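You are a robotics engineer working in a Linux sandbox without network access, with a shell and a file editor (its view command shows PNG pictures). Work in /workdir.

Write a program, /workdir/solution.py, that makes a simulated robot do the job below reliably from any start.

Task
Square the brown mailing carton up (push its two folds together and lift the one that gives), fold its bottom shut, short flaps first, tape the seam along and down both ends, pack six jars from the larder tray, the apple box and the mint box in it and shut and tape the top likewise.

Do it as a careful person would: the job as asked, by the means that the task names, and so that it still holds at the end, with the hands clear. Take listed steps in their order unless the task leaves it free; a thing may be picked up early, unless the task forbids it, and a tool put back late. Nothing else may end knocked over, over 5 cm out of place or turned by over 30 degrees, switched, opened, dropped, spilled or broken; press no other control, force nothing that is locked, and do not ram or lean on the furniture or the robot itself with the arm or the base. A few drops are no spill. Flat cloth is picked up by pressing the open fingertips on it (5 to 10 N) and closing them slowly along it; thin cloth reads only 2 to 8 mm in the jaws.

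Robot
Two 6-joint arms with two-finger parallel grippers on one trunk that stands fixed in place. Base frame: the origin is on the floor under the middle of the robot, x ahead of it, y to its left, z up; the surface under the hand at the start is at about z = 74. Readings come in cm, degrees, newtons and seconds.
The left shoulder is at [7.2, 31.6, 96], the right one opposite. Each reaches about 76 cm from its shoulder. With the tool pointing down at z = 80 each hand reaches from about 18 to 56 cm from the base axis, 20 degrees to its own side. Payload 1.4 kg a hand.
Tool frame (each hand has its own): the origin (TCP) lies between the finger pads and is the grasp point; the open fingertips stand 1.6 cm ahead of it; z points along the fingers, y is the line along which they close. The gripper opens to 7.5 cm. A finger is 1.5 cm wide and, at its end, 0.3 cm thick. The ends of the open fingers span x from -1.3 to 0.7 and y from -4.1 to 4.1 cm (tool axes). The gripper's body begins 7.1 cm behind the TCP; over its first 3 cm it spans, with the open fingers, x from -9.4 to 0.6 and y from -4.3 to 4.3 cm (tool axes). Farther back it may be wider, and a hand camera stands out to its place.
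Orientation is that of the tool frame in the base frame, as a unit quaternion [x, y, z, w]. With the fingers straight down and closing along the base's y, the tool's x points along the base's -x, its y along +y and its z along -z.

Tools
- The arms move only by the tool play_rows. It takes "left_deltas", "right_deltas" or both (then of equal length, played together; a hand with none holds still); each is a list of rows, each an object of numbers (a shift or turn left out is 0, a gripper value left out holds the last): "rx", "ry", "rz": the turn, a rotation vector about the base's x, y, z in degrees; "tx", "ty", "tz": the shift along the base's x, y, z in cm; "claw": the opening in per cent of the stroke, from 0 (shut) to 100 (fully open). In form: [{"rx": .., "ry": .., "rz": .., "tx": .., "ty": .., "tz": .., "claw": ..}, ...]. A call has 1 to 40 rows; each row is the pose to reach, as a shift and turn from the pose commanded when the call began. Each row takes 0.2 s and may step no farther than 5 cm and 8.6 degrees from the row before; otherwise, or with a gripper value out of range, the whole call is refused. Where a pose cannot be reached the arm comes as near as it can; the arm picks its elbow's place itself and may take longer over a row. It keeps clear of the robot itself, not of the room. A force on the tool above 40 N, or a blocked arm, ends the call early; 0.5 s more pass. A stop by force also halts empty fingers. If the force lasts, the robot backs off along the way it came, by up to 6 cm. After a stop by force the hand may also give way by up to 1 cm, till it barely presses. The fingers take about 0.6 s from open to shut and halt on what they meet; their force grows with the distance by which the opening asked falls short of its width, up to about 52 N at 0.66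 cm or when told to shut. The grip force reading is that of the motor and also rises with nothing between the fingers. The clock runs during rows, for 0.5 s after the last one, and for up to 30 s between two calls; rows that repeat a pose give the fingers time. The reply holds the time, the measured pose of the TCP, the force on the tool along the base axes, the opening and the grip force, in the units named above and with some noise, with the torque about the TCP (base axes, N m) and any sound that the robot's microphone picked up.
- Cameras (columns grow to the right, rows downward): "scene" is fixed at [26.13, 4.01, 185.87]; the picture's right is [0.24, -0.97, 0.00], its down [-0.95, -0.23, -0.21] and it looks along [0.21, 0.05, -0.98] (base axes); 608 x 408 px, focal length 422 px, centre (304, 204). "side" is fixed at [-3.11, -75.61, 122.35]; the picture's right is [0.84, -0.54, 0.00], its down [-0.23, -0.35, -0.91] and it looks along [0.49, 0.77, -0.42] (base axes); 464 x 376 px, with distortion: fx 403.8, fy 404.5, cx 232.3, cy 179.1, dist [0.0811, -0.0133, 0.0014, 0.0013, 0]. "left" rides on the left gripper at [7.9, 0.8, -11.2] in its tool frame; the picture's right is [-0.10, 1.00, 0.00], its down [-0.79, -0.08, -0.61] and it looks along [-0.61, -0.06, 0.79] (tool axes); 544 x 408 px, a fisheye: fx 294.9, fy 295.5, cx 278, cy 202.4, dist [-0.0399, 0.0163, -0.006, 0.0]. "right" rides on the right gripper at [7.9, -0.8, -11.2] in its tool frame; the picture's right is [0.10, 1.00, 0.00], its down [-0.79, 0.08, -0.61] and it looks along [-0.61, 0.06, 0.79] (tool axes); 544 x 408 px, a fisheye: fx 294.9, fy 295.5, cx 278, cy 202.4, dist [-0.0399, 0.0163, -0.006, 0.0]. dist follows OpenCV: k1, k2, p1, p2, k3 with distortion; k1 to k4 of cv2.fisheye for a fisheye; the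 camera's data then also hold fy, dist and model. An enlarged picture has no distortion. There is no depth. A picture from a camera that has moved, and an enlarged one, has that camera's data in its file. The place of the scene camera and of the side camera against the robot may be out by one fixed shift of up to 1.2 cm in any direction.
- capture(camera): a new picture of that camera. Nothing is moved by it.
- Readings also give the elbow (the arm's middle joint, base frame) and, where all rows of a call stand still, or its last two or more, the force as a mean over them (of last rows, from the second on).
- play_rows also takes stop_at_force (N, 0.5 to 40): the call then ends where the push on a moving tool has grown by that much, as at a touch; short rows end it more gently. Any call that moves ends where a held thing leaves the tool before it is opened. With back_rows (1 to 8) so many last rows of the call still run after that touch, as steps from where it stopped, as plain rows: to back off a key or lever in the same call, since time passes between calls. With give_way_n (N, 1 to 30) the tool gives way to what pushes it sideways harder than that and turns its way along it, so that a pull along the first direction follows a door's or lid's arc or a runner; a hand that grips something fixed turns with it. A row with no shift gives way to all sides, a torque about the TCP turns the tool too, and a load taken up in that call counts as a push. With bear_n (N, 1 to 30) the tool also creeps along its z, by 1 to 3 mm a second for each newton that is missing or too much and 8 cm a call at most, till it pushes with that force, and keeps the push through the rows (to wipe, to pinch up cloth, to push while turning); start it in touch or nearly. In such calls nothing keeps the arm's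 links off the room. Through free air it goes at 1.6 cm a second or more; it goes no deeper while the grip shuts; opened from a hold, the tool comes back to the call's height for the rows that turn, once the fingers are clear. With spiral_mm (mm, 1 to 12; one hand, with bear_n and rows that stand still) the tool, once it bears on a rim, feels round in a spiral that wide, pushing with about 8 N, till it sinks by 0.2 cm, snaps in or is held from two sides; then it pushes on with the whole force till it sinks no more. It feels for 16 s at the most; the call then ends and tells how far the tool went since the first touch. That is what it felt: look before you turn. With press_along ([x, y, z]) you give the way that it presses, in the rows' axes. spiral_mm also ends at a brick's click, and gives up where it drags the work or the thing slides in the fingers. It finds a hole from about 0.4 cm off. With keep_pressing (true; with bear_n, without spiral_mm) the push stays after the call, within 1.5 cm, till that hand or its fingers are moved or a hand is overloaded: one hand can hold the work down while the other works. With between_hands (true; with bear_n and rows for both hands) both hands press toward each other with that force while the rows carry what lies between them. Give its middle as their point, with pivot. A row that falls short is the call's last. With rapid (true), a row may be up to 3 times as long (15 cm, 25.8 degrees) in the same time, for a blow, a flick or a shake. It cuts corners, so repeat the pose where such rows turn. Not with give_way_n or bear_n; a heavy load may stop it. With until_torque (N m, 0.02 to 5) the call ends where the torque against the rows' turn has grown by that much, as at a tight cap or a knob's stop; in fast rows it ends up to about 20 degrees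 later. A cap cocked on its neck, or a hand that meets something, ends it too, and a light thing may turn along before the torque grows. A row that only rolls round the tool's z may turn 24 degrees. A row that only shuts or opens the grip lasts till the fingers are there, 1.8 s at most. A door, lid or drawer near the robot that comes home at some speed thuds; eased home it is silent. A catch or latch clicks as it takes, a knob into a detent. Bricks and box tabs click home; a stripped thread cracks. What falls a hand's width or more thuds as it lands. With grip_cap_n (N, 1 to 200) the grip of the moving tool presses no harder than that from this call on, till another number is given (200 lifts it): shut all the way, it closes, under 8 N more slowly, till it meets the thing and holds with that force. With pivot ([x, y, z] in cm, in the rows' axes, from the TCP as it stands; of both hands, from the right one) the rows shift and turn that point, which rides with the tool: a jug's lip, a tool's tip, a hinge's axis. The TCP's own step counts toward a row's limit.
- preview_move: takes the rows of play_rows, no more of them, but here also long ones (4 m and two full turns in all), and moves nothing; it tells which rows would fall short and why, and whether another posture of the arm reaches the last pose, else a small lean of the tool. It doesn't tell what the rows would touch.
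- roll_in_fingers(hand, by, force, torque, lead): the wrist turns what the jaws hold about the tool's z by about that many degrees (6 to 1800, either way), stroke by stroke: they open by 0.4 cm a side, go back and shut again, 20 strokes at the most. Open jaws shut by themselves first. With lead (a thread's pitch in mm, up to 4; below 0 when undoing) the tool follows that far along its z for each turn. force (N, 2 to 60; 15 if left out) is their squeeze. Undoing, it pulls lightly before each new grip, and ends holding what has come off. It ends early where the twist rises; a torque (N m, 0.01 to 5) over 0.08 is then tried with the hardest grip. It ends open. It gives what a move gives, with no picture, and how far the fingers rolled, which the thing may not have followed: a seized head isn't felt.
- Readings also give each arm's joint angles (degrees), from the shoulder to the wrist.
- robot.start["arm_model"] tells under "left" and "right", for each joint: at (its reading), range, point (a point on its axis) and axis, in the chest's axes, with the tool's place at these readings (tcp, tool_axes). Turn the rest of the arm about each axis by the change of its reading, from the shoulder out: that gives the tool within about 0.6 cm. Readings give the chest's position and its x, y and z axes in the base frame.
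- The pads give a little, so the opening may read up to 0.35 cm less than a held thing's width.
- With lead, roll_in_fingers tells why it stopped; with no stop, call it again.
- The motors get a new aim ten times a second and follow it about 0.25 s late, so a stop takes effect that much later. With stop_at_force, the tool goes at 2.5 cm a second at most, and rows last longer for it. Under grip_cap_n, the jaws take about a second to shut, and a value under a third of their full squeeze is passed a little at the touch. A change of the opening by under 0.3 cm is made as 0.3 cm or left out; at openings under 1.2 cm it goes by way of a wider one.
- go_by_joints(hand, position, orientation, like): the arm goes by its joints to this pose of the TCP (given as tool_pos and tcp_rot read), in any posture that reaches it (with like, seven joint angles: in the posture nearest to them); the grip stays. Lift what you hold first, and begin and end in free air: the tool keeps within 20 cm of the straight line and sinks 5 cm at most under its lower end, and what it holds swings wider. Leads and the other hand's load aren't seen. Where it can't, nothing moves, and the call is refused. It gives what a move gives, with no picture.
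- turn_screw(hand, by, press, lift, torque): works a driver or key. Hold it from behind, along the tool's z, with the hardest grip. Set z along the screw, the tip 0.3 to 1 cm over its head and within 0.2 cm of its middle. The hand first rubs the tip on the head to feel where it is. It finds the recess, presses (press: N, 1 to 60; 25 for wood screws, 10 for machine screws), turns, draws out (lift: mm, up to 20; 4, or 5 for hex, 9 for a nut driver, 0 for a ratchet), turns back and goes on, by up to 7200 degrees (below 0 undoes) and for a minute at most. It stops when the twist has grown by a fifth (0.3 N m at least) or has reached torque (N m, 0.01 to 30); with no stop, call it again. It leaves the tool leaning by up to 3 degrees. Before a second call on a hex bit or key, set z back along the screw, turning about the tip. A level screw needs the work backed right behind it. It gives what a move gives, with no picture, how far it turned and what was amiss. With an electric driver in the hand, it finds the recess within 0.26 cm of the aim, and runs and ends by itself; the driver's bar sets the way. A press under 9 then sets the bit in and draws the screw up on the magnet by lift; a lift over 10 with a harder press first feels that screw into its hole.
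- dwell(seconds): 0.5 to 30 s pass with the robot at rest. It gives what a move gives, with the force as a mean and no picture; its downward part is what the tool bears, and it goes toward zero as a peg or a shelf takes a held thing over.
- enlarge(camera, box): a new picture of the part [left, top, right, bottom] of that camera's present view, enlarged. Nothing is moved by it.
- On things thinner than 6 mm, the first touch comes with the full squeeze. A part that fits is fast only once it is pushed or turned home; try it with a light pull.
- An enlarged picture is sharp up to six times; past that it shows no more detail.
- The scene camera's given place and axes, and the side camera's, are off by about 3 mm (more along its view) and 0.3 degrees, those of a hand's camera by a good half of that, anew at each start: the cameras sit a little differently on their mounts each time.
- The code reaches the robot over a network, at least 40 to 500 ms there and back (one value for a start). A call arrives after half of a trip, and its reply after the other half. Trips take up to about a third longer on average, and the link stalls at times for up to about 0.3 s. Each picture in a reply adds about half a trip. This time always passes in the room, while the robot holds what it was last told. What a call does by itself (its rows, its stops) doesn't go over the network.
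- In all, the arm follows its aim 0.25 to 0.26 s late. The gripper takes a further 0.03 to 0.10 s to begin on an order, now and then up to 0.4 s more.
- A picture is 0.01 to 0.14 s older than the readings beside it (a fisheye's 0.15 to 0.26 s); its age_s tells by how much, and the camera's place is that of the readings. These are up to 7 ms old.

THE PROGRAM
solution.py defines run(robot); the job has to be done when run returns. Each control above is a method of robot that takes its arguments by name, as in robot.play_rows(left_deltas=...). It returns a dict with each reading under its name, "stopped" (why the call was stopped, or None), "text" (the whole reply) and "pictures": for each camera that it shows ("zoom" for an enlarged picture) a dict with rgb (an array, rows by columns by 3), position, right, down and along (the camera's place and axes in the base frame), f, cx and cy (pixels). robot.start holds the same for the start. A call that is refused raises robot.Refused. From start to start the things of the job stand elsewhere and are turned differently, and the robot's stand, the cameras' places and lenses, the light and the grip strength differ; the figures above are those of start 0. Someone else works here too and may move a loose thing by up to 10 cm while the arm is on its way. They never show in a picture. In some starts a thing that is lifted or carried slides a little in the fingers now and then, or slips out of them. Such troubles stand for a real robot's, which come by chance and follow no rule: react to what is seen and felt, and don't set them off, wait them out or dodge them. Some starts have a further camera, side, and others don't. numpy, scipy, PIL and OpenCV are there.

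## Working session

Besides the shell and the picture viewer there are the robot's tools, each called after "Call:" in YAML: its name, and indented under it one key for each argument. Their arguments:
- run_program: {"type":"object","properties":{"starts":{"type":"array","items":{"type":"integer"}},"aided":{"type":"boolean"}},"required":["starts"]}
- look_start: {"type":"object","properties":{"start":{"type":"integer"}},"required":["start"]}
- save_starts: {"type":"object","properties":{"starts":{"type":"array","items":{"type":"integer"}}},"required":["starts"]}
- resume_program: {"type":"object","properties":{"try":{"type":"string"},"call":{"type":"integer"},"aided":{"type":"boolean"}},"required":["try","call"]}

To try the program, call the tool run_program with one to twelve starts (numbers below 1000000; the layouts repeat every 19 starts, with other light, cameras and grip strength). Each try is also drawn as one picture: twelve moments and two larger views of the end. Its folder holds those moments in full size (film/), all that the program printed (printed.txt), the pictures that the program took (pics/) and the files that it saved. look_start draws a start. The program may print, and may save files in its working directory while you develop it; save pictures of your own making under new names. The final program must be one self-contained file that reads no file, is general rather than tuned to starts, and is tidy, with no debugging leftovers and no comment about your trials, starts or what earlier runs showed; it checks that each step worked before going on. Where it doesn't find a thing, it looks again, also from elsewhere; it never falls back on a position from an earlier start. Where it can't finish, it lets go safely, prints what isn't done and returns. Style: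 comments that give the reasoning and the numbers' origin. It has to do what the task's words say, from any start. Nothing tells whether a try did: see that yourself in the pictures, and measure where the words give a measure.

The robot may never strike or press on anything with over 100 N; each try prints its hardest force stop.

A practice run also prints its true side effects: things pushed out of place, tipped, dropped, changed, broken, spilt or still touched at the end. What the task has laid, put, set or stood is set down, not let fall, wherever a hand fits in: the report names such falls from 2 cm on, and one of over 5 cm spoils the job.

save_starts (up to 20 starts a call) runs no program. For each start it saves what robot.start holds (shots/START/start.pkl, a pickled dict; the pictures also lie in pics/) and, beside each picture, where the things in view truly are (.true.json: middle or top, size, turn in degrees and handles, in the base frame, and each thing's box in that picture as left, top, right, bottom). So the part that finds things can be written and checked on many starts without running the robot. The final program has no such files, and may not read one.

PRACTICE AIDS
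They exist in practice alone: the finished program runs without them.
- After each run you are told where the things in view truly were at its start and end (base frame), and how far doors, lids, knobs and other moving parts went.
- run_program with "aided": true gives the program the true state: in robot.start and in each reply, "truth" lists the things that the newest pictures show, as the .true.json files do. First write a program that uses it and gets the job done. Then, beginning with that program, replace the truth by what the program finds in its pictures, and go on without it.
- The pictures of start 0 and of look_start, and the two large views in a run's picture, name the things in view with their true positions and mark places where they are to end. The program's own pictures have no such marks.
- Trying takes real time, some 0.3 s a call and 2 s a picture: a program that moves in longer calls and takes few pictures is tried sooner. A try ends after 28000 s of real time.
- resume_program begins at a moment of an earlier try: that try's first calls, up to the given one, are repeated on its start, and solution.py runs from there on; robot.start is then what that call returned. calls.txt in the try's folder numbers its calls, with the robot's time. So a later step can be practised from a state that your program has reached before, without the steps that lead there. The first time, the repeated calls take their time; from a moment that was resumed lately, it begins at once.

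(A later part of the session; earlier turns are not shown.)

```bash
cd /workdir; ls; ls exp src; wc -l src/*.py exp/flaps.py exp/tape.py
```

```text
__pycache__
build.sh
dry.py
exp
fit.py
fit2.py
k.py
last.sh
m0.png
m12.png
m16.png
m4.png
m8.png
mont.py
off.py
pics
reg.py
reg12.pkl
reg18.pkl
reg2.py
reg6.pkl
runs
shots
solution.py
src
st.py
start0
v.png
v2.png
exp:
e1.py
e10.py
e11.py
e12.py
e13.py
e14.py
e15.py
e16.py
e17.py
e18.py
e19.py
e2.py
e20.py
e21.py
e22.py
e23.py
e24.py
e25.py
e26.py
e27.py
e28.py
e29.py
e3.py
e30.py
e30_.py
e31.py
e32.py
e33.py
e34.py
e35.py
e4.py
e41.py
e41_.py
e42.py
e42_.py
e42d_.py
e44.py
e5.py
e50.py
e50_.py
e51.py
e51_.py
e52.py
e52_.py
e6.py
e7.py
e8.py
e9.py
flaps.py
flaps49.py
tape.py

src:
a_base.py
b_robot.py
c_see.py
d_calib.py
dev.py
e_job.py
  245 src/a_base.py
  208 src/b_robot.py
  116 src/c_see.py
  112 src/d_calib.py
  148 src/dev.py
   26 src/e_job.py
   80 exp/flaps.py
   74 exp/tape.py
 1009 total
```

```bash
cd /workdir; cat src/a_base.py src/b_robot.py
```

```text
import math
import re

import cv2
import numpy as np
from scipy import ndimage, optimize
from scipy.spatial.transform import Rotation

TABLE = 74.0
EX, EY, EZ = np.eye(3)
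SIDES = ("left", "right")

# The carton, outside: long and short walls, their height, and the flaps (half a short wall).
LONG, WIDE, DEEP, FLAP, CARD = 22.0, 15.0, 9.6, 7.5, 0.35
FLAT_LONG, FLAT_WIDE = LONG + WIDE + 0.1, DEEP + 2 * FLAP + 0.2

TIP = np.array([-0.3, 0, 1.6]) # middle of the shut fingertips in the tool's frame


class Failed(Exception):
    """A step did not work and cannot be mended."""


# ------------------------------------------------------------------ geometry

def vec(*a):
    return np.array(a, float)


def unit(v):
    v = np.asarray(v, float)
    return v / np.linalg.norm(v)


def rot(axis, deg):
    return Rotation.from_rotvec(unit(axis) * math.radians(deg)).as_matrix()


def rotvec(R):
    """Rotation vector in degrees."""
    return np.degrees(Rotation.from_matrix(R).as_rotvec())


def from_rotvec(v):
    return Rotation.from_rotvec(np.radians(v)).as_matrix()


def heading(v):
    return math.degrees(math.atan2(v[1], v[0]))


def level(deg):
    return vec(math.cos(math.radians(deg)), math.sin(math.radians(deg)), 0)


def wrap(a, period=360.0):
    return (a + period / 2) % period - period / 2


class Pose:
    """A rigid frame: origin p and axes R (columns)."""

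    def __init__(self, p=(0, 0, 0), R=None):
        self.p = np.array(p, float)
        self.R = np.eye(3) if R is None else np.array(R, float)

    def __matmul__(self, other):
        return Pose(self.p + self.R @ other.p, self.R @ other.R)

    def __call__(self, *pts):
        pts = np.array(pts[0] if len(pts) == 1 else pts, float)
        return pts @ self.R.T + self.p

    def inv(self):
        return Pose(-self.R.T @ self.p, self.R.T)

    def shifted(self, v):
        return Pose(self.p + v, self.R)

    def turned(self, axis, deg, about=None):
        about = self.p if about is None else about
        Q = rot(axis, deg)
        return Pose(about + Q @ (self.p - about), Q @ self.R)

    def toward(self, other, t):
        return Pose(self.p + t * (other.p - self.p), from_rotvec(t * rotvec(other.R @ self.R.T)) @ self.R)

    def gap(self, other):
        """Distance (cm) and angle (degrees) to another pose."""
        return np.linalg.norm(other.p - self.p), np.linalg.norm(rotvec(other.R @ self.R.T))


def tool_axes(z, x):
    """Tool axes with the fingers along z and the camera side as near to x as can be."""
    z = unit(z)
    x = unit(np.asarray(x, float) - z * np.dot(x, z))
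    return np.column_stack([x, np.cross(z, x), z])


def down(yaw=0.0, lean=0.0, toward=None):
    """Fingers down, the camera behind them as seen along the heading yaw; lean tips them toward that or another heading."""
    return rot(level(90 + (yaw if toward is None else toward)), -lean) @ rot(EZ, yaw) @ np.diag([-1.0, 1.0, -1.0])


# ---------------------------------------------------------------- kinematics
# Link lengths as robot.start["arm_model"] gives them with the arm turned to its zero posture.
SHOULDER_Z, SHOULDER_OUT, UPPER = 96.0, 2.0, 26.4
FORE, FORE_BEND = math.hypot(24.5, 6.0), math.degrees(math.atan2(6.0, 24.5))
WRIST, WRIST_TO_TCP = 7.4, vec(4.4, 0, 16.63)
LIMITS = np.array([[-148, 173], [-88, 118], [2, 175], [-88, 88], [2, 178], [-118, 118]], float)


def hand_sign(side):
    return 1.0 if side == "left" else -1.0


def arm_frames(side, q):
    """Shoulder, elbow, wrist-pitch and wrist-centre points and the tool's pose at the joint angles q."""
    s = hand_sign(side)
    R = rot(EZ, -s * q[0])
    shoulder = vec(6, 30 * s, SHOULDER_Z) + R @ vec(SHOULDER_OUT, 0, 0)
    R = R @ rot(EY, q[1])
    elbow = shoulder + R @ vec(0, 0, UPPER)
    R = R @ rot(EY, q[2] - 90)
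    pitch = elbow + R @ vec(24.5, 0, 6.0)
    R = R @ rot(EY, q[3])
    centre = pitch + R @ vec(WRIST, 0, 0)
    R = R @ rot(EZ, s * (q[4] - 90)) @ rot(EX, -s * q[5]) @ rot(EY, 90)
    return shoulder, elbow, pitch, centre, Pose(centre + R @ WRIST_TO_TCP, R)


def solve_arm(side, pose):
    """Joint angles for a tool pose and their least room (degrees) to a limit; the room is negative out of reach."""
    s = hand_sign(side)
    w = pose.p - pose.R @ WRIST_TO_TCP - vec(6, 30 * s, SHOULDER_Z)
    yaw = heading(w)
    R = rot(EZ, -yaw) @ pose.R
    z = R[:, 2]
    tilt = math.degrees(math.atan2(-z[2], z[0]))
    if tilt < -120:
        tilt += 360
    swing = math.degrees(math.asin(np.clip(z[1], -1, 1)))
    x = (rot(EY, tilt) @ rot(EZ, swing)).T @ R[:, 0]
    roll = math.degrees(math.atan2(x[1], -x[2]))
    r = math.hypot(w[0], w[1]) - SHOULDER_OUT - WRIST * math.cos(math.radians(tilt))
    h = w[2] + WRIST * math.sin(math.radians(tilt))
    d = math.hypot(r, h)
    short = max(d - (UPPER + FORE), 0.0)
    d = min(max(d, 2.0), UPPER + FORE - 1e-6)
    inner = math.degrees(math.acos((UPPER ** 2 + FORE ** 2 - d * d) / (2 * UPPER * FORE)))
    lift = math.degrees(math.atan2(r, h) - math.acos((UPPER ** 2 + d * d - FORE ** 2) / (2 * UPPER * d)))
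    bend = 180 - inner + FORE_BEND
    q = vec(-s * yaw, lift, bend, tilt - lift - bend + 90, 90 + s * swing, -s * roll)
    # A nearly straight elbow is a limit too: 12 degrees from straight is counted as none to spare.
    room = min(np.min(q - LIMITS[:, 0]), np.min(LIMITS[:, 1] - q), 168 - inner - 10 * short)
    return q, room


# -------------------------------------------------------------------- shapes

def chain(a, b, radius):
    """Balls (rows of x, y, z, radius) along a line."""
    n = 2 + int(np.linalg.norm(np.subtract(b, a)) / max(radius, 1.0))
    return np.column_stack([np.linspace(a, b, n), np.full(n, radius)])


def hand_shape(gap):
    """The gripper as balls in the tool's frame, as measured in side views; gap is its opening."""
    parts = [chain((-4.4, 0, -10), (-4.4, 0, -15), 2.9), chain((-4.4, 0, -17), (-4.4, 0, -17), 4.2),
             chain((-1.6, 0, -12.3), (7, 0, -12.3), 1.2), chain((8.5, 0, -12), (8.5, 0, -12), 2.6)]
    for s in (-1, 1):
        for z, back, thick in ((1.5, -0.5, 0.2), (0.7, -1.3, 0.35), (-0.3, -2.2, 0.5), (-1.5, -3.4, 0.8),
                               (-2.8, -4.9, 1.25), (-4.0, -6.4, 1.7)):
            y, r = s * (gap + thick) / 2, thick / 2
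            parts.append(chain((0.6 - r, y, z), (back + r, y, z), r))
        parts.append(chain((-8.3, s * (gap / 2 + 1.2), -5.9), (-0.6, s * (gap / 2 + 1.2), -5.9), 1.2))
        parts += [chain((-8.5, s * y, -8.0), (-0.3, s * y, -8.0), 0.9) for y in (1.1, 3.4)]
    return np.vstack(parts)


def placed(pose, balls):
    return np.column_stack([pose(balls[:, :3]), balls[:, 3]])


class Block:
    """A box-shaped obstacle."""

    def __init__(self, pose, size):
        self.pose, self.half = pose, np.array(size, float) / 2

    def distance(self, balls):
        d = np.abs(self.pose.inv()(balls[:, :3])) - self.half
        return np.min(np.linalg.norm(np.maximum(d, 0), axis=1) + np.minimum(d.max(1), 0) - balls[:, 3])


# ------------------------------------------------------------------- cameras

class View:
    """One picture with the data of its camera."""

    def __init__(self, pic):
        self.rgb = np.asarray(pic["rgb"])
        self.pose = Pose(pic["position"], Rotation.from_matrix(
            np.column_stack([pic["right"], pic["down"], pic["along"]])).as_matrix())
        self.f = vec(pic["f"], pic.get("fy", pic["f"]))
        self.c = vec(pic["cx"], pic["cy"])
        self.model = pic.get("model")
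        self.dist = np.array(pic.get("dist", np.zeros(5)), float)

    def _bend(self, n):
        r2 = np.sum(n * n, -1, keepdims=True)
        k = self.dist
        if self.model == "fisheye":
            r = np.sqrt(r2) + 1e-9
            t = np.arctan(r)
            return n / r * t * (1 + t * t * (k[0] + t * t * (k[1] + t * t * (k[2] + t * t * k[3]))))
        if self.model:
            x, y = n[..., :1], n[..., 1:]
            skew = np.concatenate([2 * k[2] * x * y + k[3] * (r2 + 2 * x * x),
                                   k[2] * (r2 + 2 * y * y) + 2 * k[3] * x * y], -1)
            return n * (1 + r2 * (k[0] + r2 * (k[1] + r2 * k[4]))) + skew
        return n

    def pixel(self, pts):
        """Pixel (column, row; whole numbers at pixel middles) of base-frame points."""
        c = (np.asarray(pts, float) - self.pose.p) @ self.pose.R
        return self._bend(c[..., :2] / np.maximum(c[..., 2:], 1e-3)) * self.f + self.c - 0.5

    def ray(self, px):
        want = (np.asarray(px, float) + 0.5 - self.c) / self.f
        n = want
        if self.model == "fisheye":
            k, d = self.dist, np.linalg.norm(want, axis=-1, keepdims=True) + 1e-9
            t = d
            for _ in range(8):
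                t = d / (1 + t * t * (k[0] + t * t * (k[1] + t * t * (k[2] + t * t * k[3]))))
            n = want / d * np.tan(np.minimum(t, 1.55))
        elif self.model:
            for _ in range(8):
                n = n + want - self._bend(n)
        return np.concatenate([n, np.ones_like(n[..., :1])], -1) @ self.pose.R.T

    def at_height(self, px, z):
        d = self.ray(px)
        return self.pose.p + d * ((z - self.pose.p[2]) / d[..., 2])[..., None]


# -------------------------------------------------------------------- motion

class ArmModel:
    """Where a tool truly is at given joint readings.

    Its 14 numbers: six joint offsets, the shift and the tilt of the arm's foot, and the shift of the camera on its mount.
    """
    USUAL = np.r_[0, 0.4, np.zeros(8), -0.9, np.zeros(3)]
    SPREAD = np.r_[0.4, 0.4, 0.5, 2.5, 2.0, 2.5, 1.5, 1.5, 0.4, 0.3, 0.3, 0.18, 0.18, 0.18]
    SOFT = vec(0.19, 0.19, 0.22, 5.4, 5.6, 6.0)         # degrees that a motor lags its aim for each N m
    GIVE = vec(0.04, 0.025, 0.07, 0.34, 0.51, 0.5)      # degrees that a joint yields behind its motor for each N m
    WEIGHTS = (11.8, 9.8, 6.9, 8.8)                     # N: upper arm, forearm, wrist, hand

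    def __init__(self, side, numbers=None):
        self.side = side
        self.numbers = self.USUAL.copy() if numbers is None else numbers
        foot, tilt = vec(6, 30 * hand_sign(side), 92), from_rotvec([*self.numbers[9:11], 0])
        self.foot = Pose(foot - tilt @ foot + self.numbers[6:9], tilt)
        self.mount = Pose(self.numbers[11:14])

    def torques(self, q, forces=()):
        """Joint torques (N m) of the arm's own weight, and of outside forces given as (point on the tool, force)."""
        shoulder, elbow, pitch, centre, tool = arm_frames(self.side, q)
        s = hand_sign(self.side)
        across = level(90 - s * q[0])
        origins = np.array([vec(6, 30 * s, 0), shoulder, elbow, pitch, centre, centre])
        axes = np.array([-s * EZ, across, across, across, s * np.cross(unit(centre - pitch), across), -s * tool.R[:, 2]])

        def of(point, force):
            return np.sum(np.cross(point - origins, force) * axes, 1) / 100

        middles = [(shoulder + elbow) / 2, (elbow + pitch) / 2, (pitch + centre) / 2, centre + 7 * tool.R[:, 2]]
        own = sum(of(p, -w * EZ) * (np.arange(6) <= k + 1) for k, (p, w) in enumerate(zip(middles, self.WEIGHTS)))
        return own, sum((of(tool(p), f) for p, f in forces), np.zeros(6))

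    def true_pose(self, q, read, lag=0.0):
        """The motors' lag behind their aim tells the outside torques, and so how far the joints yield to them."""
        bent = q + self.numbers[:6] + self.GIVE * (self.torques(q)[0] - lag / self.SOFT)
        return self.foot @ arm_frames(self.side, bent)[-1] @ arm_frames(self.side, q)[-1].inv() @ read

    def joints_for(self, pose, forces=()):
        """The motors' aim that brings the tool to a true pose against outside forces."""
        q = solve_arm(self.side, self.foot.inv() @ pose)[0]
        own, outside = self.torques(q, forces)
        return q - self.numbers[:6] - self.GIVE * (own + outside) - self.SOFT * outside


class Arm:
    """One arm: aim and at are true poses, told and read are the same in the motors' terms.

    It bears a load (point on the tool, weight) and pushes with a force at its contact point.
    """

    def __init__(self, side, reply):
        self.side, self.model, self.told = side, ArmModel(side), None
        self.load, self.contact, self.push = (np.zeros(3), 0.0), TIP, np.zeros(3)
        self.take(reply)
        self.aim, self.claw = self.at, 100.0

    def take(self, reply):
        s = self.side
        self.q = np.delete(np.array(reply[s + "_joint angles"], float), 2)
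        self.read = Pose(reply[s + "_tool_pos"], Rotation.from_quat(reply[s + "_tcp_rot"]).as_matrix())
        self.told = self.told or self.read
        self.lag = solve_arm(s, self.told)[0] - solve_arm(s, self.read)[0]
        self.at = self.model.true_pose(self.q, self.read, self.lag)
        self.force = np.array(reply[s + "_ft_force"], float)
        self.gap = float(reply[s + "_finger_gap"])
        self.grip = float(reply[s + "_finger_force"])

    def refit(self, model):
        """Takes up a new model; the arm stays where it is."""
        self.model = model
        self.aim = self.at = model.true_pose(self.q, self.read, self.lag)

    def joints_for(self, pose, push):
        return self.model.joints_for(pose, [(self.load[0], -self.load[1] * EZ), (self.contact, -push)])

    def command(self, pose, push):
        return arm_frames(self.side, np.clip(self.joints_for(pose, push), LIMITS[:, 0] + 0.5, LIMITS[:, 1] - 0.5))[-1]

    def room(self, pose, push=np.zeros(3)):
        """Degrees to the nearest joint limit at this true pose."""
        q = self.joints_for(pose, push)
        return min(solve_arm(self.side, self.model.foot.inv() @ pose)[1], np.min(q - LIMITS[:, 0]), np.min(LIMITS[:, 1] - q))


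class Rig:
    """The robot, driven by true poses in the scene camera's frame."""

    def __init__(self, robot):
        self.robot = robot
        self.arms = {s: Arm(s, robot.start) for s in SIDES}
        self.left, self.right = self.arms["left"], self.arms["right"]
        self.scene_drop = 0.0
        self.scene = View(robot.start["pictures"]["scene"])

    def call(self, name, **args):
        reply = getattr(self.robot, name)(**args)
        if "left_tool_pos" in reply:
            for arm in self.arms.values():
                arm.told = None if reply["stopped"] else arm.told
                arm.take(reply)
        return reply

    def play(self, tracks, slides=False, **options):
        """Plays equally long lists of (pose, claw, push), one a hand; tells why it stopped early, if it did.

        A flap that slides between the fingers is reported as a lost thing; with slides, the rows then go on.
        """
        sides = list(tracks)
        todo = list(zip(*tracks.values()))
        while todo:
            # Any stop takes the push off both hands, so the idle one is told its place again.
            for side, arm in self.arms.items():
                if side not in sides and arm.push.any() and arm.told is arm.read:
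                    sides, todo = sides + [side], [e + ((arm.aim, arm.claw, arm.push),) for e in todo]
            last, rows = [self.arms[s].told for s in sides], []
            for i, entries in enumerate(todo):
                told = [self.arms[s].command(pose, push) for s, (pose, _, push) in zip(sides, entries)]
                # Pushes and loads lengthen the motors' steps: split those that pass a row's limits.
                n = math.ceil(max(max(d / 4.9, a / 8.5, 0.01) for d, a in (p.gap(t) for p, t in zip(last, told))))
                if rows and len(rows) + n > 40:
                    break
                rows += [([p.toward(t, (k + 1) / n) for p, t in zip(last, told)], i) for k in range(n)]
                last = told
            args, done = dict(options), rows[-1][1]
            for k, side in enumerate(sides):
                arm = self.arms[side]
                deltas = [np.r_[t[k].p - arm.told.p, rotvec(t[k].R @ arm.told.R.T), todo[i][k][1]] for t, i in rows]
                args[side + "_deltas"] = [dict(zip(("tx", "ty", "tz", "rx", "ry", "rz", "claw"), map(float, d))) for d in deltas]
                arm.told, (arm.aim, arm.claw, arm.push) = last[k], todo[done][k]
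            stopped = self.call("play_rows", **args)["stopped"]
            if stopped and slides and "left the tool" in stopped:
                row = re.search(r"row (\d+)", stopped)
                done = rows[min(int(row.group(1)), len(rows)) - 1][1] if row else 0
                todo = todo[done + 1:] or (todo[-1:] if len(todo) > 1 else [])
            elif stopped:
                for side in tracks:
                    self.arms[side].aim, self.arms[side].push = self.arms[side].at, np.zeros(3)
                return stopped
            else:
                todo = todo[done + 1:]
        return None

    def move(self, left=None, right=None, claw=None, push=None, step=3.0, turn=7.0, rows=1, hold=0, **options):
        """Straight moves through a pose or a list of poses; two hands pass their n-th poses together.

        claw and push are one value or one for each side; a push grows over the first leg.
        """
        goals = {s: g if isinstance(g, list) else [g] for s, g in zip(SIDES, (left, right)) if g is not None}
        legs = max(len(g) for g in goals.values())
        claws, pushes = ({s: v.get(s) if isinstance(v, dict) else v for s in goals} for v in (claw, push))
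        tracks = {s: [] for s in goals}
        last = {s: self.arms[s].aim for s in goals}
        for k in range(legs):
            nxt = {s: g[min(k, len(g) - 1)] for s, g in goals.items()}
            gaps = [last[s].gap(nxt[s]) for s in goals]
            n = max(rows, math.ceil(max(max(d / step, a / turn) for d, a in gaps)))
            for s in goals:
                arm = self.arms[s]
                c = arm.claw if claws[s] is None else claws[s]
                f = arm.push if pushes[s] is None else pushes[s] * np.ones(3)
                tracks[s] += [(last[s].toward(nxt[s], t), c, f + (arm.push - f) * (1 - t) * (k == 0))
                              for t in np.arange(1, n + 1) / n]
            last = nxt
        for track in tracks.values():
            track += track[-1:] * hold
        return self.play(tracks, **options)

    def feel(self, poses, way=-EZ, most=1.5):
        """Feels for a surface that the hands should meet at these poses; tells how much sooner each one met it."""
        found = {}
        for depth in np.arange(0.2, most, 0.3):
            self.move(**{s: p.shifted(depth * way) for s, p in poses.items() if s not in found}, step=0.5)
            for side, pose in poses.items():
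                arm = self.arms[side]
                if side not in found and -arm.force @ way > 6:    # friction alone reads up to 4 N
                    found[side] = (pose(arm.contact) - arm.at(arm.contact)) @ way
            if len(found) == len(poses):
                break
        return found

    def _placed(self, camera, picture):
        view = View(picture)
        if camera in SIDES:
            arm = self.arms[camera]
            view.pose = arm.at @ arm.model.mount @ arm.read.inv() @ view.pose
        elif camera == "scene":
            view.pose = view.pose.shifted(-self.scene_drop * EZ)
        return view

    def look(self, camera="scene"):
        return self._placed(camera, self.call("capture", camera=camera)["pictures"][camera])

    def zoom(self, camera, box):
        reply = self.call("enlarge", camera=camera, box=[int(round(b)) for b in box])
        return self._placed(camera, reply["pictures"]["zoom"])

    def close_up(self, point, half):
        """An enlarged scene picture that shows at least half cm round the point."""
        size = vec(*self.scene.rgb.shape[1::-1])
        reach = half * self.scene.f[0] / ((point - self.scene.pose.p) @ self.scene.pose.R[:, 2])
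        reach = size * min(reach / size[1], 0.5)
        middle = np.clip(self.scene.pixel(point), reach, size - reach)
        return self.zoom("scene", [*(middle - reach), *(middle + reach)])
```

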